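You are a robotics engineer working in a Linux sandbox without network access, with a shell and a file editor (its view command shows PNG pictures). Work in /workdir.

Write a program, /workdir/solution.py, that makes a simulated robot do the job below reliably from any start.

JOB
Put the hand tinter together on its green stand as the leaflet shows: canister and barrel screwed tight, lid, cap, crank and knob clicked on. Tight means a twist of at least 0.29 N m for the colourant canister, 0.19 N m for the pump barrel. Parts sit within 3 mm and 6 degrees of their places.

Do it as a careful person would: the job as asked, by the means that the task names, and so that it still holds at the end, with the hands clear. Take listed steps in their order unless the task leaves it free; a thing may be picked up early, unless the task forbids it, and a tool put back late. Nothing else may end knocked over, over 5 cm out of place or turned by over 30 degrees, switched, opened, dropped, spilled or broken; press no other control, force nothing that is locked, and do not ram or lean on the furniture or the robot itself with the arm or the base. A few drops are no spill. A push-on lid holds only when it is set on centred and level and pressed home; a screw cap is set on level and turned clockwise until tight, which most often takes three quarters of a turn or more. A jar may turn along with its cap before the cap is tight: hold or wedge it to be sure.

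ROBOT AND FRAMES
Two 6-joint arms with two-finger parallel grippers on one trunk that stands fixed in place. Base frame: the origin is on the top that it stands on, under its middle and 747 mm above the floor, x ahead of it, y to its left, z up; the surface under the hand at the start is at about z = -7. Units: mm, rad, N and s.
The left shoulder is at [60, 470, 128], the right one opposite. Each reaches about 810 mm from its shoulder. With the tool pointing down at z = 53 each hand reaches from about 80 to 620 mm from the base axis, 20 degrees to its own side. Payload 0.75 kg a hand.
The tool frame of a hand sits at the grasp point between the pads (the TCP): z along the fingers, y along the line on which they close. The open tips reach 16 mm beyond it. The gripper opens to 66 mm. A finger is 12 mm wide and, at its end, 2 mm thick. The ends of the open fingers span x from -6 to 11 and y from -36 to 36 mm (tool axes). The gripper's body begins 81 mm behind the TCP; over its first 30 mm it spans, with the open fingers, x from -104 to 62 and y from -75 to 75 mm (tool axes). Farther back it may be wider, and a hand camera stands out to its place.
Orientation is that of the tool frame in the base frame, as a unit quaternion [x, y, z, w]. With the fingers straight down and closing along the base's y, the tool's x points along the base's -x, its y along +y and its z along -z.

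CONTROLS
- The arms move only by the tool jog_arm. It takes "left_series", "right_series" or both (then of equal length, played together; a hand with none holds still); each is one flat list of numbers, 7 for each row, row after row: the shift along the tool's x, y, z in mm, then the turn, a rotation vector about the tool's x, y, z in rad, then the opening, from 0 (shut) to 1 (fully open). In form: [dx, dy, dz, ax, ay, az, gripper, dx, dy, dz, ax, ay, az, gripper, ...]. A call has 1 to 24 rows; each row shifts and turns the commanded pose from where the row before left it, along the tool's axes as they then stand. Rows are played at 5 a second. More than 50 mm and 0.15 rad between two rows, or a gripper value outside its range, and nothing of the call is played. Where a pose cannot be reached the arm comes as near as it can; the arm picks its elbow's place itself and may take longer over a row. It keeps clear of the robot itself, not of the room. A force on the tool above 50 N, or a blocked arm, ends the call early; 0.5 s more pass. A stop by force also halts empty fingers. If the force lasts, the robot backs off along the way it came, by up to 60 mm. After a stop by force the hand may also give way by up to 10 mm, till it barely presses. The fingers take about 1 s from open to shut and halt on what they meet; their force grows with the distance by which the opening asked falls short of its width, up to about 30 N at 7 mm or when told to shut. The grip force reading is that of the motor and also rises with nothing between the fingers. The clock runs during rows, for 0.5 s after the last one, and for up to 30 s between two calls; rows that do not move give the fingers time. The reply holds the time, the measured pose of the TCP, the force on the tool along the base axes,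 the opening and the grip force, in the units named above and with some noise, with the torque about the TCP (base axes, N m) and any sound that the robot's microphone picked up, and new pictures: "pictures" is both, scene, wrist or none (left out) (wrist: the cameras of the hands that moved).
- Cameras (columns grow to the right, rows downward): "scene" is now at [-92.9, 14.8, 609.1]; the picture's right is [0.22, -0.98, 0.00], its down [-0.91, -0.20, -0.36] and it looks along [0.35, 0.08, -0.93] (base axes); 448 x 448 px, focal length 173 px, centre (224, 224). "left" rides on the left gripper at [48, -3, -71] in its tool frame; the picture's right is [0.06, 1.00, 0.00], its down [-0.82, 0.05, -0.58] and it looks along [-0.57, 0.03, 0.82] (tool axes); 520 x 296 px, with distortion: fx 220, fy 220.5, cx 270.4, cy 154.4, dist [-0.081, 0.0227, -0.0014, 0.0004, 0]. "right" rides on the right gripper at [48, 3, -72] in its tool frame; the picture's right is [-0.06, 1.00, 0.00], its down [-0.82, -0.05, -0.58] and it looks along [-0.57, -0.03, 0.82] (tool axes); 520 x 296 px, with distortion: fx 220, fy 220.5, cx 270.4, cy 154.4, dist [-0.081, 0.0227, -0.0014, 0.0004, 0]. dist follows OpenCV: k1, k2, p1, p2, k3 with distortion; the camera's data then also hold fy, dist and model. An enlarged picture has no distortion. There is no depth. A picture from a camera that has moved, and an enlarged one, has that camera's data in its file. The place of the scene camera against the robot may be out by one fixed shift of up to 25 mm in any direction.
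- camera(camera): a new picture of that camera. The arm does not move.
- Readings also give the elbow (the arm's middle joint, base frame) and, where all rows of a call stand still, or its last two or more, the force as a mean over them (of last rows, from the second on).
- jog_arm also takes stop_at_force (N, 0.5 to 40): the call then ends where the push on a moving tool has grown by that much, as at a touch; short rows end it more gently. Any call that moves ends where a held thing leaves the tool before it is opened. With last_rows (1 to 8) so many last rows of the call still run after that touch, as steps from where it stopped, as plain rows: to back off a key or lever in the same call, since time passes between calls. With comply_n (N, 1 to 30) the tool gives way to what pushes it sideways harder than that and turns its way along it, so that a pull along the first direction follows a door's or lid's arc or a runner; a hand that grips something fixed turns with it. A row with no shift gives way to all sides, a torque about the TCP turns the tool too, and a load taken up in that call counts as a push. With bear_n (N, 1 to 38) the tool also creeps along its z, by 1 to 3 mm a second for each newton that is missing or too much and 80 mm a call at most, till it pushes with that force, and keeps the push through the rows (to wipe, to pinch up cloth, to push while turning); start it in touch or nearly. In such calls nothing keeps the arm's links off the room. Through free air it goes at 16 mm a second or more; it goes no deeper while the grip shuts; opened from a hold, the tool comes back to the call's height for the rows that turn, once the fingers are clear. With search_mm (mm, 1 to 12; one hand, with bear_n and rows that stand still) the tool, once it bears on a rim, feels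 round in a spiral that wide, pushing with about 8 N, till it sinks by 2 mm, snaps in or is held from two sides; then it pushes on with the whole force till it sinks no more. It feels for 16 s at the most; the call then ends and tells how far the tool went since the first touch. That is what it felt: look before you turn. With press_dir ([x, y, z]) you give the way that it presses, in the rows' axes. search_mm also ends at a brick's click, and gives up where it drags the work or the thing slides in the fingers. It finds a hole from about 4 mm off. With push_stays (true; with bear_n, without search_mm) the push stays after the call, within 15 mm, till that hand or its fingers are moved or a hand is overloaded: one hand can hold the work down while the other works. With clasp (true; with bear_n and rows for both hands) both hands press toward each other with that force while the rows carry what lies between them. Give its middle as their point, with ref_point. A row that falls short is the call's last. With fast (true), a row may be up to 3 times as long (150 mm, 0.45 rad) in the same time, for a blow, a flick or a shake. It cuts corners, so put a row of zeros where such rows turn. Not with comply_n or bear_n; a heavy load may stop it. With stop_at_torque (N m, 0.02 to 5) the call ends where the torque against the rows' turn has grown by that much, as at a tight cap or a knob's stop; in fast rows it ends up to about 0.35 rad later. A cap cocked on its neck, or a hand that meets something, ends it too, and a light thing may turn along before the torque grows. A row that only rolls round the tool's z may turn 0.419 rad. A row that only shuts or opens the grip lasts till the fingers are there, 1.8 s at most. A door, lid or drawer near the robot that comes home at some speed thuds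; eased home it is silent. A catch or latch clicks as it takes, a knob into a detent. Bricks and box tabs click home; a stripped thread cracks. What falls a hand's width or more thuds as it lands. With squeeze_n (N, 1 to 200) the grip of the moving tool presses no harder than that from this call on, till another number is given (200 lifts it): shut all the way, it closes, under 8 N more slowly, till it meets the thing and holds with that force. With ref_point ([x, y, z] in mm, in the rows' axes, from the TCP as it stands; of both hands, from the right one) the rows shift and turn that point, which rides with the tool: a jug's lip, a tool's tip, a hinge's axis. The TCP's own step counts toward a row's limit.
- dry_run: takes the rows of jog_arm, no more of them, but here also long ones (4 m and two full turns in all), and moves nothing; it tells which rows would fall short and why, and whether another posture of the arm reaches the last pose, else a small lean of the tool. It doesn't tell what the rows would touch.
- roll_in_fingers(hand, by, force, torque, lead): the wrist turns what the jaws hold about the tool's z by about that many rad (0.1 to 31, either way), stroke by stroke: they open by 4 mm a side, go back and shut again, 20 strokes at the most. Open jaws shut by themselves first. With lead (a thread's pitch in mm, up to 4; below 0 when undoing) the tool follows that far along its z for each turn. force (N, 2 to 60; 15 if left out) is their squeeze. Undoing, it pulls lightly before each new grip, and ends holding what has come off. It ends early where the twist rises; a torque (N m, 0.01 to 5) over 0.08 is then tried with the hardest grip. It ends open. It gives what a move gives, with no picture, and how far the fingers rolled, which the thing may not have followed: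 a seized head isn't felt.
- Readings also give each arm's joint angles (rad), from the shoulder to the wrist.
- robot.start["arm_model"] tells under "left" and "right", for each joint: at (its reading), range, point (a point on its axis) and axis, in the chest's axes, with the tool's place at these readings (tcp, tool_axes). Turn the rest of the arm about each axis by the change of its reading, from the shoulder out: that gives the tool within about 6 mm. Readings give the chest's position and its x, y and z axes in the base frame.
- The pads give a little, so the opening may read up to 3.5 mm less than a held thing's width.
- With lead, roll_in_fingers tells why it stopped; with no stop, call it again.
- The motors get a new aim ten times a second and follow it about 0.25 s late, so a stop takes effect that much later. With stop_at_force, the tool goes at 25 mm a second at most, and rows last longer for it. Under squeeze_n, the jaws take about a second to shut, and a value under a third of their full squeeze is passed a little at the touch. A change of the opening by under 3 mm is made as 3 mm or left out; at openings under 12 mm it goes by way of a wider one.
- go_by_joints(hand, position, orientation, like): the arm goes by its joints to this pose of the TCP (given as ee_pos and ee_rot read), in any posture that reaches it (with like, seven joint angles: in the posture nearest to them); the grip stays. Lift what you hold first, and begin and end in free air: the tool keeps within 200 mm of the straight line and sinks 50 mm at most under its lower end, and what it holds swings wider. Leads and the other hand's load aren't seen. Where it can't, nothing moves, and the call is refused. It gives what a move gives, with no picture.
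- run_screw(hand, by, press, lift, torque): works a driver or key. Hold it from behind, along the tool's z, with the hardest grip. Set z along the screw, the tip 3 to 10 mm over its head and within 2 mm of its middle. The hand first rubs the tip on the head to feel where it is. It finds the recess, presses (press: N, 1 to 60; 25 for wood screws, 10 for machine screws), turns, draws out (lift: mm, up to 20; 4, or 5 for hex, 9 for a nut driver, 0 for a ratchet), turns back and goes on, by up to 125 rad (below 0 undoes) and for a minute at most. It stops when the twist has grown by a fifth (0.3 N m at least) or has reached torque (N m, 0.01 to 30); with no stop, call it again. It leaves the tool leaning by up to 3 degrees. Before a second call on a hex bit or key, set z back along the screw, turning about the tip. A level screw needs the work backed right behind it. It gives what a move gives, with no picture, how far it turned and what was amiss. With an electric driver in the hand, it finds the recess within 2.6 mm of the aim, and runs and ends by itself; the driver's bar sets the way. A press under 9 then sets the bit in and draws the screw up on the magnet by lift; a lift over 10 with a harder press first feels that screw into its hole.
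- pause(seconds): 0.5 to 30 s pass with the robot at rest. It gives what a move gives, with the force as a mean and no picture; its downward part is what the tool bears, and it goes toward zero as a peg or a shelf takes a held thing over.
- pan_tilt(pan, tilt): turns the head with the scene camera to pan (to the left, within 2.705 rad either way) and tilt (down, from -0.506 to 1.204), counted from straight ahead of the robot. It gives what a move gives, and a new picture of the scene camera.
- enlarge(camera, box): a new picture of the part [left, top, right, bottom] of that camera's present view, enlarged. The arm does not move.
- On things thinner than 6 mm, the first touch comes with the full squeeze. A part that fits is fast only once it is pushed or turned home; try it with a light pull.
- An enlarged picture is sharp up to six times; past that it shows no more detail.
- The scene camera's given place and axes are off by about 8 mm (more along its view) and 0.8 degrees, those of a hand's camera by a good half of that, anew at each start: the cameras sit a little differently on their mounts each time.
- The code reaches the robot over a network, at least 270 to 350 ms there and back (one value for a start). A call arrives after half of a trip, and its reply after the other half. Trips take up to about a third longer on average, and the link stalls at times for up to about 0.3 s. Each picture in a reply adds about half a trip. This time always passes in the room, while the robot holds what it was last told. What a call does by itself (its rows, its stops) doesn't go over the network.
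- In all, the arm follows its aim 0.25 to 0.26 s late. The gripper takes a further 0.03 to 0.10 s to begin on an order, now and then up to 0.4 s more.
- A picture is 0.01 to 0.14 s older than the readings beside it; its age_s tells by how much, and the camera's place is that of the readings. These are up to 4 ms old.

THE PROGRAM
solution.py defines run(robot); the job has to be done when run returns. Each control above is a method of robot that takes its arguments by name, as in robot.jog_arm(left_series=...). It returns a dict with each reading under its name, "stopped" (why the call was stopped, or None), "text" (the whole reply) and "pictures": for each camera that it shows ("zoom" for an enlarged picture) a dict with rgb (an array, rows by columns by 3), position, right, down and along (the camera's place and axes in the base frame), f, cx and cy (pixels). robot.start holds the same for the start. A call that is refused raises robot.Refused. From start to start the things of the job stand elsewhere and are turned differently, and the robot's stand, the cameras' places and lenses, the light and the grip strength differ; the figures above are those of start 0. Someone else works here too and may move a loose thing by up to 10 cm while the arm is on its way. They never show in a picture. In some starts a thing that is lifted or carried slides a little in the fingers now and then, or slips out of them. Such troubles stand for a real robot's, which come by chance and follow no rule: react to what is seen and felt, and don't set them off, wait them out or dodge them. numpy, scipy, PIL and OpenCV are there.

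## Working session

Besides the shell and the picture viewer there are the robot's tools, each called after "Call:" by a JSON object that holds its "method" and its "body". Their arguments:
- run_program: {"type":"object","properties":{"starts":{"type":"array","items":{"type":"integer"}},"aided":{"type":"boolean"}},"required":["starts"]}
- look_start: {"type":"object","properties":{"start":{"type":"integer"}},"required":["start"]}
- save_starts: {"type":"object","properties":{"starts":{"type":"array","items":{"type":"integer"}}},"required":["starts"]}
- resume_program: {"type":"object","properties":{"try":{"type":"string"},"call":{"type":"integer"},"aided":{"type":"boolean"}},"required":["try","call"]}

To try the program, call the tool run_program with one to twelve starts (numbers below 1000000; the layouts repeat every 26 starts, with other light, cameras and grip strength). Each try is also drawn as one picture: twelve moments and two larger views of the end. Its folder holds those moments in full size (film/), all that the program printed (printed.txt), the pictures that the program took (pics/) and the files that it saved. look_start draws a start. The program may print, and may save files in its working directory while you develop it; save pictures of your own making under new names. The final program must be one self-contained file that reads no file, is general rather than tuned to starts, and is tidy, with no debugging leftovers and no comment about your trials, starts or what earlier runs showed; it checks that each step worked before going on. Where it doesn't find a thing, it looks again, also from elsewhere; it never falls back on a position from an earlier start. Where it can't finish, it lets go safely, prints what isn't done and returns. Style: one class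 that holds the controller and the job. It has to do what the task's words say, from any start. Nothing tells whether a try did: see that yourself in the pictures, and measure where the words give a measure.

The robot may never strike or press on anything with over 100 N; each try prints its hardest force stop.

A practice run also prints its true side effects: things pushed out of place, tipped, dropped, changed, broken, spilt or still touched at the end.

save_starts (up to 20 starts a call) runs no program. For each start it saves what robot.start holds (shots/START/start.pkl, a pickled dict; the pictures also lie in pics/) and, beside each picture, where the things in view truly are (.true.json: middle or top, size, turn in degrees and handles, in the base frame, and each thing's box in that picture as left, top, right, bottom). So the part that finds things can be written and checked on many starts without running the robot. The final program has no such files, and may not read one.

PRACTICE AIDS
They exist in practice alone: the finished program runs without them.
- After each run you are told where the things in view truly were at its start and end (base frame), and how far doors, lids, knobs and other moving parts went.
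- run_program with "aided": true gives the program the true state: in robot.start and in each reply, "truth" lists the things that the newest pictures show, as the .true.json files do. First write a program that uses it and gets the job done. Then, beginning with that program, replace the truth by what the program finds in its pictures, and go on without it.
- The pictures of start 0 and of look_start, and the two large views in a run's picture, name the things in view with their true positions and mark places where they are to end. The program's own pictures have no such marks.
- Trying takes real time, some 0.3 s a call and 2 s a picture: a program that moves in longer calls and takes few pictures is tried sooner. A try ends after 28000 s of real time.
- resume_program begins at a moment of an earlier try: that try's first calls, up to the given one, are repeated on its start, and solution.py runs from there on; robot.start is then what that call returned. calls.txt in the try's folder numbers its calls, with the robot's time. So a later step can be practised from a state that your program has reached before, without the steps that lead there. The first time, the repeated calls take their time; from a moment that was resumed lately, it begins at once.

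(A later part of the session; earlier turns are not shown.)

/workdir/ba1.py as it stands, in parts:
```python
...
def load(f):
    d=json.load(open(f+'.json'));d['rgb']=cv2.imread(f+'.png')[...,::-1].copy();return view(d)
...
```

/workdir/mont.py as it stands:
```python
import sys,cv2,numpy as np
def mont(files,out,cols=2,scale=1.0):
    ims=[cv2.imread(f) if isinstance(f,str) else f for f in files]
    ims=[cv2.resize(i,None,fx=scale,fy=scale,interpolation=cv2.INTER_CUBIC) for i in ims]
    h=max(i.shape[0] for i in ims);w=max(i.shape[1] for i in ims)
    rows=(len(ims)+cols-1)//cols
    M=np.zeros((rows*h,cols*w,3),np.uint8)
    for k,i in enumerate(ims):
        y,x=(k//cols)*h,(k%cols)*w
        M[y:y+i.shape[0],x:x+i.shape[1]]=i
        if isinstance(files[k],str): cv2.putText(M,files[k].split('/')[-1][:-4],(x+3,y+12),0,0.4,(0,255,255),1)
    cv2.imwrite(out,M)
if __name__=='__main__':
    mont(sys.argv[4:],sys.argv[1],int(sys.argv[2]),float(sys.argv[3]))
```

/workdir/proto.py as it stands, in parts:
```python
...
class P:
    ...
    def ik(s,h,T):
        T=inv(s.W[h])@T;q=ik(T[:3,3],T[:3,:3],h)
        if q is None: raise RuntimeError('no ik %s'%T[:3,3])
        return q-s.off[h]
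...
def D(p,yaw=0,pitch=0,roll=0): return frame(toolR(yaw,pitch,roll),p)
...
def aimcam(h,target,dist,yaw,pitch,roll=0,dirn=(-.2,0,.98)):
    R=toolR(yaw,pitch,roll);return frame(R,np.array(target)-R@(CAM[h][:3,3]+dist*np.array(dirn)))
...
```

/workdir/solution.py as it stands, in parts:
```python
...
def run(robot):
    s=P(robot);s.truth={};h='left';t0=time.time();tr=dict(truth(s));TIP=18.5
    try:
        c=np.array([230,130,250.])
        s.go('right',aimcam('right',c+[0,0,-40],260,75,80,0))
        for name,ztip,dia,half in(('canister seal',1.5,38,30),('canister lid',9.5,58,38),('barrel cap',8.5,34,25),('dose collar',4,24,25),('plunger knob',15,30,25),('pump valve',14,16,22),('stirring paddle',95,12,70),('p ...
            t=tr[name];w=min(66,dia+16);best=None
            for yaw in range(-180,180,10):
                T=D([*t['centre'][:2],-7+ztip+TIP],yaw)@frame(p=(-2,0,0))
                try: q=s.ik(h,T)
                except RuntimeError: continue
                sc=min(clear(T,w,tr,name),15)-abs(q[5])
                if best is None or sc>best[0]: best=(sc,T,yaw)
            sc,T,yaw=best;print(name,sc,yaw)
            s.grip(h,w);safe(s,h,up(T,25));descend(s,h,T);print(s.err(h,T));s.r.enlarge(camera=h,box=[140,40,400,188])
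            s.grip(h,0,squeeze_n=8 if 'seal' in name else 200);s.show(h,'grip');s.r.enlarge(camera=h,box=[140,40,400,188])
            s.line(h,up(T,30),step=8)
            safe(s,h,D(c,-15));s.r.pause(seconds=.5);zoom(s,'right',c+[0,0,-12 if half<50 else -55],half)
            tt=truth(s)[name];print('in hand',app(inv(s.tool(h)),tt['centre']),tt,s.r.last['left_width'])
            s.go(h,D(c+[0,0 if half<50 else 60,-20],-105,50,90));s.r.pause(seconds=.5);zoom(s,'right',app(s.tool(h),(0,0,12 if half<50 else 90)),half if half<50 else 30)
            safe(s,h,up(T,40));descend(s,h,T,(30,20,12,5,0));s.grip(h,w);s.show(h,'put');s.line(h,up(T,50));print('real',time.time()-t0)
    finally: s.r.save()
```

```bash
cd /workdir; cat > /tmp/t.py <<'E'
import sys; sys.path.insert(0,'/workdir')
from proto import *
c=np.array([230,130,250.])
for dz in (0,-20,-40):
  for dist in (200,260,300,330):
    for yaw in (45,60,75,90):
      for pitch in (70,80,90,100):
        T=aimcam('right',c+[0,0,dz],dist,yaw,pitch,0)
        q=ik(T[:3,3],T[:3,:3],'right')
        if q is not None and dz==-40 or (q is not None and dist==260): print(dz,dist,yaw,pitch,T[:3,3],np.degrees(q))
E
python3 /tmp/t.py; ls src; ls runs
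```

```text
0 260 45 70 [108.4   5.3 307.7] [103.8  -0.4 100.5 -72.6  57.4  89.3]
0 260 45 80 [103.2   0.1 276.6] [106.2   1.5 111.  -91.4  59.6 110.4]
0 260 45 90 [101.9  -1.2 244.7] [ 106.9    7.3  117.9 -107.2   67.4  128.7]
0 260 45 100 [104.5   1.4 212.9] [ 105.9   16.5  120.9 -118.6   78.6  142.8]
0 260 60 70 [144.8 -21.9 307.7] [ 91.8 -12.9 113.9 -69.8  31.9  78.6]
0 260 60 80 [141.1 -28.3 276.6] [  93.6  -11.6  125.7 -107.9   35.   118.1]
0 260 60 90 [140.2 -29.9 244.7] [  94.2   -4.9  133.6 -132.6   49.8  144.9]
0 260 60 100 [142.1 -26.7 212.9] [  93.4    6.7  136.6 -144.6   69.4  159.4]
0 260 75 70 [187.1 -38.8 307.7] [ 72.6 -17.4 118.1  13.9   9.5 -14.6]
0 260 75 80 [185.1 -45.9 276.6] [  72.4  -16.6  130.5  169.4   14.  -170.2]
0 260 90 70 [232.2 -44.2 307.7] [ 54.1 -11.3 112.4  71.1  35.6 -81. ]
0 260 90 80 [232.2 -51.5 276.6] [  52.2   -9.9  124.   104.7   38.7 -116.3]
0 260 90 90 [232.2 -53.4 244.7] [  51.5   -3.4  131.8  128.    52.1 -141.9]
0 260 90 100 [232.2 -49.7 212.9] [  52.4    7.9  134.8  140.4   70.4 -156.9]
-20 260 45 70 [108.4   5.3 287.7] [103.8   0.4 103.4 -75.   56.4  93.6]
-20 260 45 80 [103.2   0.1 256.6] [106.2   3.1 113.2 -93.6  59.8 114.7]
-20 260 45 90 [101.9  -1.2 224.7] [ 106.9    9.7  119.3 -108.6   68.5  132.6]
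-20 260 45 100 [104.5   1.4 192.9] [ 105.9   19.5  121.4 -119.2   80.4  146. ]
-20 260 60 70 [144.8 -21.9 287.7] [ 91.8 -12.  117.  -76.   30.7  85.8]
-20 260 60 80 [141.1 -28.3 256.6] [  93.6   -9.8  128.1 -113.4   36.5  124.9]
-20 260 60 90 [140.2 -29.9 224.7] [  94.2   -2.   135.2 -135.2   52.9  149.1]
-20 260 60 100 [142.1 -26.7 192.9] [  93.4   10.5  137.2 -145.5   73.1  162.1]
-20 260 75 70 [187.1 -38.8 287.7] [ 72.6 -16.5 121.3  23.6   5.7 -24.3]
-20 260 75 80 [185.1 -45.9 256.6] [  72.4  -14.7  133.   171.9   18.4 -172.7]
-20 260 90 70 [232.2 -44.2 287.7] [ 54.1 -10.5 115.5  76.4  34.5 -87.6]
-20 260 90 80 [232.2 -51.5 256.6] [  52.2   -8.1  126.4  109.6   39.9 -122.6]
-20 260 90 90 [232.2 -53.4 224.7] [  51.5   -0.5  133.3  130.6   54.9 -146.1]
-20 260 90 100 [232.2 -49.7 192.9] [  52.4   11.6  135.4  141.3   73.8 -159.7]
-40 200 45 70 [150.4  47.3 258.9] [ 96.3   8.   99.4 -78.4  48.5  95.9]
-40 200 45 80 [145.6  42.5 238.2] [ 98.2  10.2 107.6 -98.8  52.9 117.4]
-40 200 45 90 [143.5  40.3 216.7] [  98.9   15.4  112.6 -114.2   62.3  134. ]
-40 200 45 100 [144.   40.9 195. ] [  98.4   23.1  114.2 -124.8   74.3  145.5]
-40 200 60 70 [174.5  29.5 258.9] [ 86.5  -0.8 110.6 -85.   24.9  94.1]
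-40 200 60 80 [171.1  23.6 238.2] [  87.7    1.2  119.6 -123.    33.1  133. ]
-40 200 60 90 [169.6  21.  216.7] [  88.2    7.1  125.2 -141.4   49.3  152.5]
-40 200 60 100 [170.   21.6 195. ] [  87.9   16.1  126.8 -150.    67.3  162.2]
-40 200 75 70 [202.4  18.5 258.9] [ 73.   -3.7 114.   98.4   1.9 -99.1]
-40 200 90 70 [232.2  15.2 258.9] [ 59.9   0.3 109.3  83.9  28.3 -94.3]
-40 200 90 80 [232.2   8.5 238.2] [  58.6    2.3  118.2  118.4   35.7 -129.7]
-40 200 90 90 [232.2   5.4 216.7] [  58.     8.1  123.7  136.8   50.8 -149.3]
-40 200 90 100 [232.2   6.1 195. ] [  58.4   17.   125.3  146.1   67.9 -159.7]
-40 260 45 70 [108.4   5.3 267.7] [103.8   1.4 106.2 -77.4  55.5  98. ]
-40 260 45 80 [103.2   0.1 236.6] [106.2   4.9 115.2 -95.8  60.1 119.1]
-40 260 45 90 [101.9  -1.2 204.7] [ 106.9   12.3  120.5 -109.9   69.8  136.4]
-40 260 45 100 [104.5   1.4 172.9] [ 105.9   22.7  121.7 -119.7   82.   149. ]
-40 260 60 70 [144.8 -21.9 267.7] [ 91.8 -10.8 119.9 -82.7  30.   93.6]
-40 260 60 80 [141.1 -28.3 236.6] [  93.6   -7.6  130.3 -118.5   38.4  131.3]
-40 260 60 90 [140.2 -29.9 204.7] [  94.2    1.2  136.5 -137.4   56.2  152.9]
-40 260 60 100 [142.1 -26.7 172.9] [  93.4   14.6  137.5 -146.1   76.6  164.6]
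-40 260 75 70 [187.1 -38.8 267.7] [ 72.6 -15.3 124.2  63.3   2.6 -64.1]
-40 260 90 70 [232.2 -44.2 267.7] [ 54.1  -9.3 118.3  82.2  33.8 -94.5]
-40 260 90 80 [232.2 -51.5 236.6] [  52.2   -6.   128.5  114.2   41.5 -128.7]
-40 260 90 90 [232.2 -53.4 204.7] [  51.5    2.6  134.6  132.8   57.9 -150.1]
-40 260 90 100 [232.2 -49.7 172.9] [  52.4   15.5  135.7  141.9   77.1 -162.4]
-40 300 45 70 [ 80.4 -22.7 273.6] [109.6  -2.3 109.4 -76.2  61.   99. ]
-40 300 45 80 [ 74.9 -28.2 235.6] [112.3   2.1 119.1 -93.   65.5 119.8]
-40 300 45 90 [ 74.2 -29.  196.7] [ 113.    11.   124.6 -106.1   74.8  137.8]
-40 300 45 100 [ 78.2 -24.9 158.2] [ 111.6   23.3  125.4 -115.2   86.9  151.5]
-40 300 60 70 [125.  -56.2 273.6] [ 96.5 -17.5 124.9 -79.9  34.6  92. ]
-40 300 60 80 [121.1 -62.9 235.6] [  98.9  -13.5  136.5 -113.7   42.5  128.7]
-40 300 60 90 [120.6 -63.9 196.7] [  99.6   -2.2  143.3 -133.3   61.   152.8]
-40 300 60 100 [123.5 -58.9 158.2] [  98.3   14.7  143.9 -142.1   83.1  166.9]
-40 300 75 70 [176.8 -77.  273.6] [ 72.1 -23.6 130.   36.9   4.5 -37.7]
-40 300 75 80 [174.8 -84.5 235.6] [  71.9  -20.3  142.5  172.    22.4 -173.1]
-40 300 90 70 [232.2 -83.7 273.6] [ 49.1 -15.5 123.2  79.8  38.7 -93.6]
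-40 300 90 80 [232.2 -91.5 235.6] [  46.5  -11.4  134.5  109.8   46.1 -126.8]
-40 300 90 90 [232.2 -92.6 196.7] [  45.9   -0.5  141.1  128.6   62.9 -150.2]
-40 300 90 100 [232.2 -86.9 158.2] [  47.3   15.7  141.7  137.7   83.3 -164.8]
-40 330 45 70 [ 59.4 -43.7 278.1] [114.4  -4.7 111.2 -75.1  65.5  99.6]
-40 330 45 80 [ 53.7 -49.4 234.8] [117.3   0.4 121.4 -90.6  69.8 120.4]
-40 330 45 90 [ 53.4 -49.7 190.7] [ 117.9   10.5  127.  -102.8   78.6  138.8]
-40 330 45 100 [ 58.4 -44.7 147.2] [ 116.2   24.2  127.6 -111.2   90.2  153.5]
-40 330 60 70 [110.2 -81.9 278.1] [101.  -22.3 128.1 -77.6  39.1  90.7]
-40 330 60 80 [106.1 -88.9 234.8] [ 103.9  -17.8  140.6 -109.2   46.3  126.3]
-40 330 60 90 [105.9 -89.3 190.7] [ 104.6   -4.5  147.9 -129.2   64.9  152.5]
-40 330 60 100 [109.5 -83.1 147.2] [ 102.7   15.7  148.1 -138.1   88.   169.1]
-40 330 75 70 [ 169.1 -105.7  278.1] [ 71.7 -30.  133.8  26.3   7.  -27.2]
-40 330 75 80 [ 167.  -113.5  234.8] [  71.4  -26.8  147.5  170.    21.  -171.3]
-40 330 90 70 [ 232.2 -113.4  278.1] [ 44.4 -20.  126.3  77.9  43.3 -92.7]
-40 330 90 80 [ 232.2 -121.5  234.8] [  41.4  -15.3  138.4  105.8   50.2 -125. ]
-40 330 90 90 [ 232.2 -122.   190.7] [  40.7   -2.5  145.4  124.5   66.9 -150.3]
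-40 330 90 100 [ 232.2 -114.8  147.2] [  42.6   16.6  145.7  133.5   87.9 -167.1]
002_start1
003_start0
004_start0
005_start0
006_start0
007_start0
008_start0
009_start0
010_start0
011_start0
012_start0
```

View /workdir/start0/pics/000_scene.png

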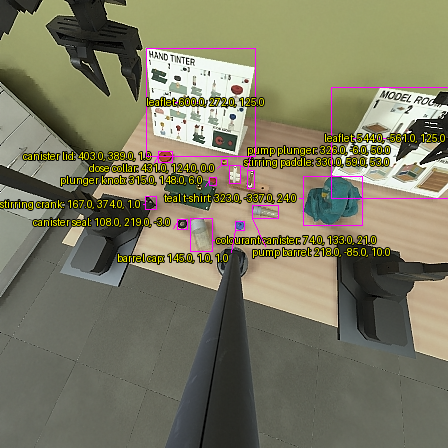

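```bash
cd /workdir; sed -i "s/aimcam('right',c+\[0,0,-40\],260,75,80,0)/aimcam('right',c+[0,0,-20],260,90,80,0)/; s/safe(s,h,D(c,-15))/safe(s,h,D(c,0))/; s/,-105,50,90))/,-90,50,90))/" solution.py; cat > /tmp/t.py <<'E'
import sys; sys.path.insert(0,'/workdir')
from proto import *
c=np.array([230,130,250.])
for T in (D(c,0),D(c+[0,0,-20],-90,50,90),D(c+[0,60,-20],-90,50,90)):
    print(np.degrees(ik(T[:3,3],T[:3,:3],'left')))
E
python3 /tmp/t.py
```

```text
[-63.4   4.2  80.7   0.   95.1 -63.4]
[-47.7 -18.4 122.5 -46.7  45.1 157.2]
[-36.8 -26.5 129.  -49.2  54.1 164.9]
```

Call:
{"method": "run_program", "body": {"starts": [0], "aided": true}}

```text
start 0: the program ran to its end; ended at 370 s after 226 calls; force stops 5, the hardest at 59 N; side effects: none; picture: runs/013_start0/film.png
truly, at the start (base frame, mm): canister seal middle [108.0, 219.0, -3.0], turned 175.0 degrees; stirring paddle middle [330.0, 59.0, 53.0], turned -94.0 degrees; pump valve middle [259.0, 96.0, 5.0], turned 145.0 degrees; pump plunger middle [326.0, -6.0, 50.0], turned -94.0 degrees; dose collar middle [431.0, 124.0, 0.0], turned -102.0 degrees; colourant canister middle [74.0, 133.0, 21.0], turned 30.0 degrees; canister lid middle [403.0, 389.0, 1.0], turned -79.0 degrees; stirring crank middle [167.0, 374.0, 1.0], turned -126.0 degrees; pump barrel middle [218.0, -85.0, 10.0], turned -91.0 degrees; barrel cap middle [145.0, 1.0, 1.0], turned 88.0 degrees; plunger knob middle [315.0, 148.0, 6.0], turned 84.0 degrees; leaflet middle [544.0, -561.0, 125.0], turned -94.0 degrees; teal t-shirt middle [323.0, -337.0, 24.0], its own corners (two of the hem, then the upper outer ends) [[244.0, -337.0, -6.0], [316.0, -333.0, -6.0], [366.0, -439.0, -6.0], [273.0, -257.0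, -6.0]], the middle of its top edge [405.0, -365.0, -3.0], 20% lying open; leaflet middle [600.0, 272.0, 125.0], turned -95.0 degrees
truly, at the end (base frame, mm): canister seal middle [109.0, 218.0, -3.0], turned 175.0 degrees; stirring paddle middle [330.0, 59.0, 53.0], turned -94.0 degrees; pump valve middle [272.0, 77.0, 1.0], turned -149.0 degrees; pump plunger middle [456.0, -16.0, 2.0], turned -94.0 degrees; dose collar middle [445.0, 112.0, 0.0], turned -98.0 degrees; colourant canister middle [74.0, 133.0, 21.0], turned 30.0 degrees; canister lid middle [403.0, 389.0, 1.0], turned -82.0 degrees; stirring crank middle [167.0, 374.0, 1.0], turned -126.0 degrees; pump barrel middle [185.0, -86.0, 10.0], turned -178.0 degrees; plunger knob middle [331.0, 126.0, 6.0], turned 84.0 degrees; teal t-shirt middle [323.0, -337.0, 24.0], its own corners (two of the hem, then the upper outer ends) [[244.0, -337.0, -6.0], [316.0, -333.0, -6.0], [366.0, -439.0, -6.0], [273.0, -257.0, -6.0]], the middle of its top edge [405.0, -365.0, -3.0], 20% lying open; leaflet middle [600.0, 272.0, 125.0], turned -95.0 degrees
sed its limit at 56 N (the readings are from after the stop); the commanded pose is now the measured one
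STOPPED stopped in row 6 (left hand): the force on the tool passed its limit at 55 N (the readings are from after the stop); the commanded pose is now the measured one
[ 6.1 -9.  23.9 -2.7 -2.   0.1]
grip t219 [322.9 138.4  50.5] F [0.4, -0.5, -0.3] T [0.01, 0.01, -0.03] w 0.0 23.1 ['stops so far: 6, the hardest at 59 N']
in hand [-97.8  -4.1 237.3] {'name': 'plunger knob', 'centre': [328.0, 131.0, 6.0], 'size': [30.0, 30.0, 26.0], 'yaw': 84.0, 'tilt': 0, 'foot_top_z': [-7.0, 19.0]} 0.0
put t245 [317.3 147.2  25.5] F [-0.2, -0.6, 1.2] T [-0.02, -0.05, 0.03] w 46.0 0.1 ['stops so far: 6, the hardest at 59 N']
real 250.95941543579102
pump valve 12.088524699344106 -80
[ 0.9  0.7  0.5 -0.1 -0.  -0.5]
grip t260 [260.5  95.   25.5] F [-2.4, 3.1, 0.5] T [-0.06, 0.03, 0.03] w 14.6 29.7 ['stops so far: 6, the hardest at 59 N']
in hand [ 1.3  0.6 20.9] {'name': 'pump valve', 'centre': [227.0, 131.0, 229.0], 'size': [16.0, 16.0, 24.0], 'yaw': -134.0, 'tilt': 1, 'foot_top_z': [217.0, 241.0]} 14.6
STOPPED stopped in row 7 (left hand): the held thing left the tool; the commanded pose is now the measured one
put t288 [259.5  95.   24.6] F [1.0, -0.5, 2.2] T [0.05, 0.0, -0.11] w 32.0 0.0 ['stops so far: 6, the hardest at 59 N']
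real 284.47938561439514
stirring paddle 14.916423998473146 -60
[-0.6  0.7 -1.2  0.1  0.4 -0.1]
grip t302 [331.2  58.2 105.3] F [1.0, -0.6, 2.3] T [0.14, -0.01, 0.02] w 10.7 30.3 ['stops so far: 6, the hardest at 59 N']
in hand [ 0.5  0.3 53.5] {'name': 'stirring paddle', 'centre': [230.0, 131.0, 198.0], 'size': [42.0, 12.0, 113.0], 'yaw': -34.0, 'tilt': 1, 'foot_top_z': [141.0, 255.0]} 10.7
put t328 [329.6  58.  105. ] F [-0.5, 1.1, 1.2] T [0.07, 0.0, 0.07] w 27.6 0.1 ['stops so far: 6, the hardest at 59 N']
real 321.22752261161804
pump plunger 14.988403288873243 -60
[-0.1 -0.5  1.8  0.1  0.   0.2]
grip t340 [325.6  -7.9  99.6] F [5.0, -8.9, 0.0] T [0.0, 0.04, -0.05] w 10.9 30.1 ['stops so far: 6, the hardest at 59 N']
STOPPED stopped in row 2 (left hand): the held thing left the tool; the commanded pose is now the measured one
in hand [-226.  -144.3  249.1] {'name': 'pump plunger', 'centre': [456.0, -16.0, 2.0], 'size': [23.0, 23.0, 106.0], 'yaw': -94.0, 'tilt': 94, 'foot_top_z': [-14.0, 18.0]} 0.0
put t368 [327.4  -5.6  97.7] F [-3.6, 4.9, -0.9] T [-0.07, -0.01, 0.08] w 28.1 0.1 ['stops so far: 6, the hardest at 59 N']
real 350.85088443756104
```

```bash
cd /workdir; cut -c1-260 runs/013_start0/printed.txt | head -50; ls runs/013_start0/pics | head -50
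```

```text
canister seal 14.972582858792164 -80
[ 0.6  1.  -0.7  0.1 -0.2 -0.6]
grip t15 [108.9 218.5  11.7] F [-0.1, -0.5, 1.3] T [0.01, -0.02, 0.06] w 35.6 5.2 []
in hand [ 0.8  0.8 14.3] {'name': 'canister seal', 'centre': [227.0, 130.0, 238.0], 'size': [38.0, 38.0, 8.0], 'yaw': -105.0, 'tilt': 1, 'foot_top_z': [233.0, 242.0]} 35.6
put t42 [108.3 217.   12.3] F [1.6, -1.4, 0.9] T [0.06, 0.01, -0.07] w 53.6 0.2 []
real 44.754623889923096
canister lid 14.321735213530067 -50
[-0.1 -0.4  0.9 -0.   0.2  0.3]
grip t58 [403.8 386.7  21.7] F [-2.7, 0.9, 4.5] T [0.02, -0.16, 0.05] w 56.4 30.5 []
in hand [ 4.   0.8 19.7] {'name': 'canister lid', 'centre': [226.0, 131.0, 231.0], 'size': [58.0, 58.0, 17.0], 'yaw': -29.0, 'tilt': 0, 'foot_top_z': [222.0, 240.0]} 56.4
put t86 [404.6 387.6  22. ] F [0.8, -0.3, 0.4] T [-0.01, 0.01, -0.02] w 66.0 0.1 []
real 88.06125283241272
barrel cap 14.974250292725715 -80
STOPPED stopped in row 5 (left hand): the arm was blocked (hand on the other arm); the commanded pose is now the measured one
STOPPED stopped in row 14 (left hand): the force on the tool passed its limit at 50 N (the readings are from after the stop) (hand on the other arm); the commanded pose is now the measured one
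STOPPED stopped in row 14 (left hand): the force on the tool passed its limit at 50 N (the readings are from after the stop) (hand on the other arm); the commanded pose is now the measured one
[ -1.4 -29.4  42.7  -8.7  -2.1  -2.1]
grip t106 [143.6 -30.6  62.7] F [-0.4, 0.6, 0.4] T [-0.11, -0.11, -0.04] w 0.0 23.3 ['stops so far: 3, the hardest at 50 N']
in hand [  83.4 -134.9  249.2] {'name': 'barrel cap', 'centre': [145.0, 1.0, 1.0], 'size': [34.0, 34.0, 17.0], 'yaw': 88.0, 'tilt': 0, 'foot_top_z': [-7.0, 10.0]} 0.0
put t140 [145.5  -1.2  23.4] F [-1.2, 12.6, 29.5] T [-2.72, -0.76, 0.15] w 2.1 0.0 ['stops so far: 3, the hardest at 50 N']
real 133.34128284454346
dose collar 1.1997017945125785 -160
[ 4.2 -5.  21.  -1.5 -1.6 -0.1]
grip t161 [433.8 118.4  35.7] F [0.5, -0.1, 3.3] T [0.02, 0.05, 0.0] w 0.0 0.1 ['stops so far: 4, the hardest at 59 N', 'stopped in row 1 (left hand): the force on the tool passed its limit at 59 N (the readings are from after the stop); the commanded pose is 
in hand [-216.   -25.9  216.9] {'name': 'dose collar', 'centre': [442.0, 114.0, 0.0], 'size': [24.0, 24.0, 14.0], 'yaw': -98.0, 'tilt': 0, 'foot_top_z': [-7.0, 7.0]} 0.0
put t194 [434.1 119.2  35.2] F [-6.2, 5.0, 33.6] T [0.07, -0.18, -0.03] w 0.5 0.0 ['stops so far: 4, the hardest at 59 N']
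real 196.21295952796936
plunger knob 11.78323174449855 -20
STOPPED stopped in row 4 (left hand): the force on the tool passed its limit at 56 N (the readings are from after the stop); the commanded pose is now the measured one
STOPPED stopped in row 6 (left hand): the force on the tool passed its limit at 55 N (the readings are from after the stop); the commanded pose is now the measured one
[ 6.1 -9.  23.9 -2.7 -2.   0.1]
grip t219 [322.9 138.4  50.5] F [0.4, -0.5, -0.3] T [0.01, 0.01, -0.03] w 0.0 23.1 ['stops so far: 6, the hardest at 59 N']
in hand [-97.8  -4.1 237.3] {'name': 'plunger knob', 'centre': [328.0, 131.0, 6.0], 'size': [30.0, 30.0, 26.0], 'yaw': 84.0, 'tilt': 0, 'foot_top_z': [-7.0, 19.0]} 0.0
put t245 [317.3 147.2  25.5] F [-0.2, -0.6, 1.2] T [-0.02, -0.05, 0.03] w 46.0 0.1 ['stops so far: 6, the hardest at 59 N']
real 250.95941543579102
pump valve 12.088524699344106 -80
[ 0.9  0.7  0.5 -0.1 -0.  -0.5]
grip t260 [260.5  95.   25.5] F [-2.4, 3.1, 0.5] T [-0.06, 0.03, 0.03] w 14.6 29.7 ['stops so far: 6, the hardest at 59 N']
in hand [ 1.3  0.6 20.9] {'name': 'pump valve', 'centre': [227.0, 131.0, 229.0], 'size': [16.0, 16.0, 24.0], 'yaw': -134.0, 'tilt': 1, 'foot_top_z': [217.0, 241.0]} 14.6
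STOPPED stopped in row 7 (left hand): the held thing left the tool; the commanded pose is now the measured one
put t288 [259.5  95.   24.6] F [1.0, -0.5, 2.2] T [0.05, 0.0, -0.11] w 32.0 0.0 ['stops so far: 6, the hardest at 59 N']
real 284.47938561439514
stirring paddle 14.916423998473146 -60
[-0.6  0.7 -1.2  0.1  0.4 -0.1]
grip t302 [331.2  58.2 105.3] F [1.0, -0.6, 2.3] T [0.14, -0.01, 0.02] w 10.7 30.3 ['stops so far: 6, the hardest at 59 N']
in hand [ 0.5  0.3 53.5] {'name': 'stirring paddle', 'centre': [230.0, 131.0, 198.0], 'size': [42.0, 12.0, 113.0], 'yaw': -34.0, 'tilt': 1, 'foot_top_z': [141.0, 255.0]} 10.7
put t328 [329.6  58.  105. ] F [-0.5, 1.1, 1.2] T [0.07, 0.0, 0.07] w 27.6 0.1 ['stops so far: 6, the hardest at 59 N']
real 321.22752261161804
pump plunger 14.988403288873243 -60
[-0.1 -0.5  1.8  0.1  0.   0.2]
000_left.json
000_left.png
000_right.json
000_right.png
000_scene.json
000_scene.png
010_zoom.json
010_zoom.png
012_zoom.json
012_zoom.png
020_zoom.json
020_zoom.png
024_zoom.json
024_zoom.png
045_zoom.json
045_zoom.png
048_zoom.json
048_zoom.png
055_zoom.json
055_zoom.png
059_zoom.json
059_zoom.png
081_zoom.json
081_zoom.png
084_zoom.json
084_zoom.png
091_zoom.json
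091_zoom.png
095_zoom.json
095_zoom.png
118_zoom.json
118_zoom.png
120_zoom.json
120_zoom.png
127_zoom.json
127_zoom.png
130_zoom.json
130_zoom.png
151_zoom.json
151_zoom.png
153_zoom.json
153_zoom.png
159_zoom.json
159_zoom.png
163_zoom.json
163_zoom.png
182_zoom.json
182_zoom.png
184_zoom.json
184_zoom.png
```

```bash
cd /workdir; cat > /tmp/t.py <<'E'
import sys; sys.path.insert(0,'/workdir')
from proto import *
L=pickle.load(open('runs/013_start0/log.pkl','rb'))
for i,(n,k,r) in enumerate(L):
    if (96<=i<=125 or 140<=i<=150 or 165<=i<=225) and 'left_ee_pos' in r:
        print(i,n,len(k.get('left_series',[]))//7,np.round(k.get('left_series',[0])[-1],2),k.get('squeeze_n'),r['time'],r['left_ee_pos'],r['left_width'],r['left_gripper_force'],r['left_wrist_force'],(r['stopped'] or '')[:80])
E
python3 /tmp/t.py; cd runs/013_start0/pics; ls *zoom.png | tr '\n' ' '
```

```text
96 jog_arm 3 0.0 None 163.0 [438.1, 109.3, 112.2] 0.0 0.0 [-1.4, 0.1, -3.0] 
97 jog_arm 4 0.0 None 164.6 [440.9, 108.0, 267.3] 0.0 0.1 [-6.2, 5.0, -3.7] 
98 go_by_joints 0 0 None 167.9 [229.2, 120.0, 215.2] 0.0 0.0 [2.6, -4.8, 0.6] 
99 jog_arm 3 0.0 None 169.3 [227.5, 123.7, 222.4] 0.0 0.0 [2.4, -4.4, 1.4] 
100 pause 0 0 None 170.6 [227.4, 123.8, 222.7] 0.0 0.0 [2.1, -4.1, 1.7] 
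102 go_by_joints 0 0 None 174.9 [232.6, 132.1, 233.6] 0.0 0.0 [1.2, -3.3, 2.0] 
103 pause 0 0 None 176.2 [232.6, 132.1, 233.6] 0.0 0.1 [2.1, -3.8, 0.5] 
105 go_by_joints 0 0 None 179.5 [430.1, 120.4, 244.2] 0.0 0.0 [-6.3, 5.9, -4.2] 
106 jog_arm 7 0.0 None 181.8 [426.1, 121.3, 47.7] 0.0 0.1 [0.9, 0.9, 2.2] 
107 jog_arm 1 0.0 None 182.8 [427.7, 120.4, 45.1] 0.0 0.0 [1.5, -1.0, 1.8] 
108 jog_arm 2 0.0 None 184.0 [428.6, 119.2, 36.6] 0.0 0.1 [0.1, 0.4, 2.8] 
109 jog_arm 2 0.0 None 185.2 [430.4, 117.9, 36.5] 0.0 0.1 [-0.8, 0.2, 13.8] 
110 jog_arm 4 0.0 None 186.8 [432.7, 116.1, 35.9] 0.0 0.1 [-0.8, 1.0, 24.9] 
111 jog_arm 5 0.0 None 188.6 [433.1, 115.8, 35.6] 0.0 0.1 [-6.7, 5.7, 33.3] 
112 jog_arm 1 0.61 None 194.4 [433.0, 116.1, 35.5] 0.5 0.0 [-6.2, 5.0, 33.6] 
113 jog_arm 4 0.61 None 196.0 [426.6, 121.1, 63.8] 0.5 0.0 [0.0, 0.6, -2.3] 
114 jog_arm 1 0.7 None 201.9 [428.2, 118.5, 68.0] 0.8 0.0 [2.6, -4.1, -2.0] 
115 jog_arm 5 0.7 None 205.7 [434.3, 114.4, 225.3] 2.9 0.1 [-6.6, 5.9, -3.1] 
116 go_by_joints 0 0 None 208.6 [313.2, 148.7, 248.3] 2.9 0.0 [3.2, -3.2, 1.5] 
117 jog_arm 8 0.7 None 211.6 [314.6, 142.2, 49.5] 2.9 0.1 [0.6, 1.3, 27.4] 
118 jog_arm 2 0.7 None 213.1 [316.8, 139.8, 49.3] 2.9 0.0 [-1.4, 0.6, 35.2] 
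119 jog_arm 4 0.7 None 214.9 [319.0, 137.6, 50.0] 2.1 0.1 [-0.7, 2.2, 2.8] stopped in row 4 (left hand): the force on the tool passed its limit at 56 N (th
120 jog_arm 6 0.7 None 217.1 [321.1, 134.9, 50.1] 2.1 0.0 [-0.8, 1.7, 2.9] stopped in row 6 (left hand): the force on the tool passed its limit at 55 N (th
122 jog_arm 1 0.0 200 218.8 [321.0, 135.0, 50.2] 0.0 23.1 [0.4, -0.5, -0.3] 
124 jog_arm 2 0.0 None 220.4 [317.7, 142.7, 59.8] 0.0 23.7 [-1.0, 0.7, -2.3] 
125 jog_arm 5 0.0 None 222.2 [320.7, 142.7, 241.5] 0.0 23.3 [-2.7, 2.8, -3.0] 
140 jog_arm 1 0.7 None 245.4 [315.3, 143.5, 24.8] 46.0 0.1 [-0.2, -0.6, 1.2] 
141 jog_arm 4 0.7 None 247.0 [315.3, 144.3, 75.0] 46.0 0.1 [0.2, 0.8, -2.9] 
142 jog_arm 1 0.48 None 248.2 [315.5, 144.2, 76.1] 32.0 0.0 [-0.2, -0.8, -1.8] 
143 jog_arm 5 0.48 None 250.0 [312.4, 147.9, 258.2] 32.0 0.0 [-2.9, 3.1, -2.8] 
144 go_by_joints 0 0 None 251.7 [255.0, 92.0, 260.0] 32.0 0.0 [-3.1, 5.1, -3.3] 
145 jog_arm 7 0.48 None 253.9 [257.2, 89.5, 51.4] 32.0 0.0 [0.3, -0.7, 1.0] 
146 jog_arm 3 0.48 None 255.3 [256.3, 90.7, 38.1] 32.0 0.0 [0.3, -1.1, 1.7] 
147 jog_arm 2 0.48 None 256.5 [255.8, 90.2, 31.5] 32.0 0.0 [1.4, -0.3, 2.0] 
148 jog_arm 2 0.48 None 257.7 [257.6, 90.7, 25.7] 32.0 0.1 [-2.0, 2.1, 0.2] 
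150 jog_arm 1 0.0 200 259.6 [257.9, 91.0, 25.1] 14.6 29.7 [-2.4, 3.1, 0.5] 
165 jog_arm 2 0.0 None 284.5 [256.1, 90.5, 36.6] 0.0 23.0 [0.5, -0.6, 1.6] 
166 jog_arm 2 0.0 None 285.7 [256.8, 89.2, 31.1] 0.0 23.2 [0.5, -0.9, 1.3] 
167 jog_arm 2 0.0 None 286.9 [256.3, 90.4, 24.8] 0.0 23.0 [0.1, -0.7, 2.1] 
168 jog_arm 1 0.48 None 288.5 [256.8, 91.0, 24.2] 32.0 0.0 [1.0, -0.5, 2.2] 
169 jog_arm 4 0.48 None 290.1 [256.6, 89.3, 81.4] 32.0 0.0 [-0.1, 0.0, -2.8] 
170 jog_arm 1 0.42 None 291.4 [256.7, 88.6, 82.6] 28.1 0.0 [-0.4, 0.2, -2.3] 
171 jog_arm 4 0.42 None 293.0 [253.6, 88.6, 257.5] 28.1 0.3 [-1.7, 4.0, -2.9] 
172 go_by_joints 0 0 None 294.6 [329.6, 54.5, 253.4] 28.1 0.0 [-5.1, 6.2, -3.8] 
173 jog_arm 5 0.42 None 296.6 [328.8, 54.1, 126.0] 28.1 0.0 [0.3, -0.1, 1.3] 
174 jog_arm 2 0.42 None 297.8 [328.6, 53.5, 120.9] 28.1 0.0 [3.7, -3.6, 0.5] 
175 jog_arm 2 0.42 None 299.0 [327.6, 54.0, 112.0] 28.1 0.0 [3.5, -3.8, 0.0] 
176 jog_arm 2 0.42 None 300.3 [327.6, 54.5, 105.4] 28.1 0.0 [0.1, -1.5, 0.8] 
178 jog_arm 1 0.0 200 302.1 [328.5, 54.8, 105.4] 10.7 30.3 [1.0, -0.6, 2.3] 
180 jog_arm 4 0.0 None 304.2 [328.8, 53.7, 134.2] 10.7 29.8 [-0.7, -0.5, -2.3] 
181 jog_arm 3 0.0 None 305.6 [327.6, 55.1, 255.5] 10.7 30.3 [-5.0, 5.7, -3.8] 
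182 go_by_joints 0 0 None 307.4 [224.5, 127.8, 271.7] 10.7 29.9 [3.2, -4.7, 2.0] 
183 jog_arm 2 0.0 None 308.6 [225.4, 128.1, 251.4] 10.7 29.7 [1.9, -4.8, 1.7] 
184 pause 0 0 None 309.9 [225.6, 128.2, 250.7] 10.7 29.0 [2.2, -3.7, 2.6] 
186 go_by_joints 0 0 None 314.4 [231.8, 190.9, 236.1] 10.7 29.4 [0.6, -1.0, 1.8] 
187 pause 0 0 None 315.7 [231.7, 190.9, 236.1] 10.7 30.1 [0.8, -0.4, 1.9] 
189 go_by_joints 0 0 None 319.5 [325.4, 53.0, 258.9] 10.7 29.9 [-4.5, 7.5, -4.8] 
190 jog_arm 4 0.0 None 321.1 [327.8, 54.5, 142.4] 10.7 30.1 [2.6, -2.5, 0.8] 
191 jog_arm 2 0.0 None 322.3 [328.0, 53.0, 139.0] 10.7 29.9 [0.3, -0.6, 1.9] 
192 jog_arm 3 0.0 None 323.7 [328.6, 53.3, 126.9] 10.7 29.4 [0.6, -0.6, 1.0] 
193 jog_arm 2 0.0 None 324.9 [328.6, 54.2, 120.9] 10.7 30.1 [-1.3, -1.8, 5.4] 
194 jog_arm 2 0.0 None 326.1 [328.1, 55.2, 109.8] 10.7 29.9 [0.5, -0.7, 1.6] 
195 jog_arm 1 0.0 None 327.1 [327.4, 54.8, 105.3] 10.7 30.2 [-1.7, 1.5, 2.3] 
196 jog_arm 1 0.42 None 328.4 [326.8, 54.5, 105.2] 27.6 0.1 [-0.5, 1.1, 1.2] 
197 jog_arm 4 0.42 None 330.0 [328.5, 54.5, 154.3] 27.6 0.0 [-0.4, 0.3, -1.9] 
198 jog_arm 1 0.42 None 331.1 [328.5, 54.5, 154.3] 27.6 0.2 [0.0, -0.2, -2.9] 
199 jog_arm 3 0.42 None 332.5 [328.5, 55.1, 258.9] 27.6 0.1 [-4.0, 7.0, -3.3] 
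200 go_by_joints 0 0 None 333.8 [321.4, -12.0, 182.4] 27.6 0.0 [-4.2, 8.1, -2.9] 
201 jog_arm 2 0.42 None 335.0 [325.5, -10.1, 126.3] 27.6 0.1 [5.2, -8.6, 1.6] 
202 jog_arm 3 0.42 None 336.4 [325.6, -11.1, 114.7] 27.6 0.0 [-0.6, -0.1, 1.4] 
203 jog_arm 2 0.42 None 337.6 [324.2, -10.9, 104.2] 27.6 0.1 [4.7, -8.5, 0.7] 
204 jog_arm 1 0.42 None 338.6 [324.1, -11.7, 102.1] 27.6 0.0 [4.1, -7.6, 0.8] 
206 jog_arm 1 0.0 200 340.5 [322.8, -11.3, 100.3] 10.9 30.1 [5.0, -8.9, 0.0] 
208 jog_arm 4 0.0 None 342.5 [322.8, -11.1, 131.4] 10.9 29.5 [-3.2, 7.6, -2.9] 
209 jog_arm 2 0.0 None 344.5 [323.6, -10.1, 182.2] 0.0 23.4 [2.3, -4.1, 2.8] stopped in row 2 (left hand): the held thing left the tool; the commanded pose i
210 go_by_joints 0 0 None 346.5 [224.0, 126.7, 267.2] 0.0 23.6 [2.2, -4.6, 2.9] 
211 jog_arm 2 0.0 None 347.7 [224.1, 126.8, 248.7] 0.0 23.4 [1.1, -4.1, 2.2] 
212 pause 0 0 None 349.0 [224.1, 126.9, 248.4] 0.0 23.3 [1.7, -4.7, 2.3] 
214 go_by_joints 0 0 None 353.4 [233.2, 191.1, 232.8] 0.0 23.1 [1.7, -2.4, 1.1] 
215 pause 0 0 None 354.7 [233.1, 191.1, 232.8] 0.0 23.4 [2.4, -2.4, 2.3] 
217 jog_arm 1 0.0 None 356.2 [234.0, 192.5, 262.9] 0.0 23.5 [-0.4, -0.9, -3.5] 
218 go_by_joints 0 0 None 359.2 [323.2, -10.9, 179.6] 0.0 22.8 [-3.7, 8.2, -3.7] 
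219 jog_arm 2 0.0 None 360.4 [325.9, -10.5, 138.6] 0.0 23.8 [5.0, -8.0, 2.0] 
220 jog_arm 2 0.0 None 361.6 [323.5, -10.6, 131.6] 0.0 23.4 [5.6, -7.7, 2.0] 
221 jog_arm 3 0.0 None 363.1 [323.0, -11.0, 120.1] 0.0 23.1 [-0.5, 0.4, 1.9] 
222 jog_arm 2 0.0 None 364.4 [324.4, -11.5, 113.6] 0.0 23.4 [3.2, -5.3, 1.5] 
223 jog_arm 2 0.0 None 365.6 [323.7, -11.0, 103.9] 0.0 23.7 [4.2, -8.1, 0.6] 
224 jog_arm 1 0.0 None 366.6 [324.3, -9.2, 98.7] 0.0 23.9 [-2.6, 4.7, 0.2] 
225 jog_arm 1 0.42 None 368.0 [324.6, -9.1, 98.4] 28.1 0.1 [-3.6, 4.9, -0.9] 
010_zoom.png 012_zoom.png 020_zoom.png 024_zoom.png 045_zoom.png 048_zoom.png 055_zoom.png 059_zoom.png 081_zoom.png 084_zoom.png 091_zoom.png 095_zoom.png 118_zoom.png 120_zoom.png 127_zoom.png 130_zoom.png 151_zoom.png 153_zoom.png 159_zoom.png 163_zoom.png 182_zoom.png 184_zoom.png 190_zoom.png 194_zoom.png 212_zoom.png 215_zoom.png 221_zoom.png 224_zoom.png 243_zoom.png 245_zoom.png 251_zoom.png 255_zoom.png 
```

```bash
cd /workdir/runs/013_start0/pics; python3 /workdir/mont.py /tmp/m1.png 2 1.3 010_zoom.png 012_zoom.png 020_zoom.png 024_zoom.png 045_zoom.png 048_zoom.png 055_zoom.png 059_zoom.png;  python3 /workdir/mont.py /tmp/m2.png 2 1.3 182_zoom.png 184_zoom.png 190_zoom.png 194_zoom.png 212_zoom.png 215_zoom.png 221_zoom.png 224_zoom.png; python3 /workdir/mont.py /tmp/m3.png 2 1.3 118_zoom.png 127_zoom.png 130_zoom.png 151_zoom.png 243_zoom.png 245_zoom.png; cd /workdir; cat > /tmp/t.py <<'E'
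import sys; sys.path.insert(0,'/workdir')
from proto import *
L=pickle.load(open('runs/013_start0/log.pkl','rb'))
for i,(n,k,r) in enumerate(L):
    if (150<=i<=165) and 'left_ee_pos' in r:
        print(i,n,len(k.get('left_series',[]))//7,np.round(k.get('left_series',[0])[-1],2),k.get('squeeze_n'),r['time'],r['left_ee_pos'],r['left_width'],r['left_gripper_force'],r['left_wrist_force'],(r['stopped'] or '')[:80],[t['centre'] for t in r.get('truth',[]) if 'valve' in t['name']])
print(L[164][2]['text']);print(L[209][2]['text'])
E
python3 /tmp/t.py
```

```text
150 jog_arm 1 0.0 200 259.6 [257.9, 91.0, 25.1] 14.6 29.7 [-2.4, 3.1, 0.5]  [[261.0, 96.0, 5.0]]
152 jog_arm 4 0.0 None 261.6 [256.4, 90.0, 54.9] 14.6 29.7 [1.0, 0.5, -2.5]  [[259.0, 95.0, 34.0]]
153 jog_arm 5 0.0 None 263.4 [254.4, 90.8, 257.2] 14.6 29.7 [-3.3, 4.4, -2.9]  [[258.0, 96.0, 237.0]]
154 go_by_joints 0 0 None 265.5 [225.7, 128.9, 270.8] 14.6 30.3 [2.0, -4.1, 2.5]  [[229.0, 132.0, 250.0]]
155 jog_arm 2 0.0 None 266.7 [223.7, 127.8, 249.3] 14.6 29.7 [3.1, -4.4, 1.8]  [[227.0, 131.0, 229.0]]
156 pause 0 0 None 268.0 [223.5, 127.7, 249.0] 14.6 29.8 [2.4, -4.1, 1.3]  [[227.0, 131.0, 229.0]]
158 go_by_joints 0 0 None 272.5 [230.8, 131.1, 240.0] 14.6 30.2 [-0.6, -1.7, 1.7]  [[231.0, 116.0, 223.0]]
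159 pause 0 0 None 273.8 [230.9, 131.4, 239.7] 14.6 30.1 [-0.7, -1.4, 1.7]  [[231.0, 116.0, 222.0]]
161 go_by_joints 0 0 None 277.2 [253.8, 90.2, 258.2] 14.6 29.8 [-4.1, 5.2, -3.6]  [[258.0, 95.0, 238.0]]
162 jog_arm 7 0.0 None 279.2 [257.8, 88.8, 94.0] 0.0 23.7 [1.3, 0.0, 1.4] stopped in row 7 (left hand): the held thing left the tool; the commanded pose i [[272.0, 77.0, 1.0]]
163 jog_arm 8 0.0 None 281.6 [257.6, 86.4, 61.9] 0.0 23.0 [1.2, -0.8, 1.6]  [[272.0, 77.0, 1.0]]
164 jog_arm 4 0.0 None 283.3 [255.3, 90.9, 44.0] 0.0 23.2 [-0.3, -1.3, 2.2]  [[272.0, 77.0, 1.0]]
165 jog_arm 2 0.0 None 284.5 [256.1, 90.5, 36.6] 0.0 23.0 [0.5, -0.6, 1.6]  [[272.0, 77.0, 1.0]]
time: 283.3
left_ee_pos: [255.3, 90.9, 44.0]
left_ee_rot: [0.647, 0.762, -0.019, 0.012]
left_wrist_force: [-0.3, -1.3, 2.2]
left_wrist_torque: [0.06, 0.04, 0.04]
left_width: 0.0
left_gripper_force: 23.2
left_joint angles: [1.082, 0.346, 0.0, 1.735, 0.031, 1.026, -0.34]
left_elbow: [133.9, 331.0, 389.9]
right_ee_pos: [229.9, -77.9, 126.9]
right_ee_rot: [0.652, -0.565, -0.335, -0.378]
right_wrist_force: [-0.5, -0.9, -0.2]
right_wrist_torque: [-0.01, -0.06, 0.0]
right_width: 66.0
right_gripper_force: 0.0
right_joint angles: [0.904, -0.007, 0.0, 2.325, 1.754, 0.59, -2.297]
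right_elbow: [95.0, -425.2, 428.0]
left joints allow a turn about the tool's z of: [2.618, -3.316]
chest position: [-0.0, 0.0, 128.0]
chest axes: [[1.0, 0.0, 0.0], [0.0, 1.0, 0.0], [0.0, 0.0, 1.0]]
head pan, tilt: [0.216, 1.201]
stops so far: 6, the hardest at 59 N
time: 344.5
left_ee_pos: [323.6, -10.1, 182.2]
left_ee_rot: [0.512, 0.859, -0.025, 0.009]
left_wrist_force: [2.3, -4.1, 2.8]
left_wrist_torque: [0.01, 0.04, 0.01]
left_width: 0.0
left_gripper_force: 23.4
left_joint angles: [1.056, 0.763, 0.0, 0.545, 0.035, 1.796, -0.012]
left_elbow: [183.1, 251.9, 304.1]
right_ee_pos: [229.9, -77.9, 126.9]
right_ee_rot: [0.652, -0.565, -0.335, -0.378]
right_wrist_force: [-0.3, 0.3, 0.0]
right_wrist_torque: [0.0, 0.0, 0.0]
right_width: 66.0
right_gripper_force: 0.1
right_joint angles: [0.904, -0.007, 0.0, 2.325, 1.754, 0.59, -2.297]
right_elbow: [95.0, -425.2, 428.0]
left joints allow a turn about the tool's z of: [2.967, -2.967]
chest position: [-0.0, 0.0, 128.0]
chest axes: [[1.0, 0.0, 0.0], [0.0, 1.0, 0.0], [0.0, 0.0, 1.0]]
head pan, tilt: [0.216, 1.201]
stops so far: 6, the hardest at 59 N
stopped in row 2 (left hand): the held thing left the tool; the commanded pose is now the measured one
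```

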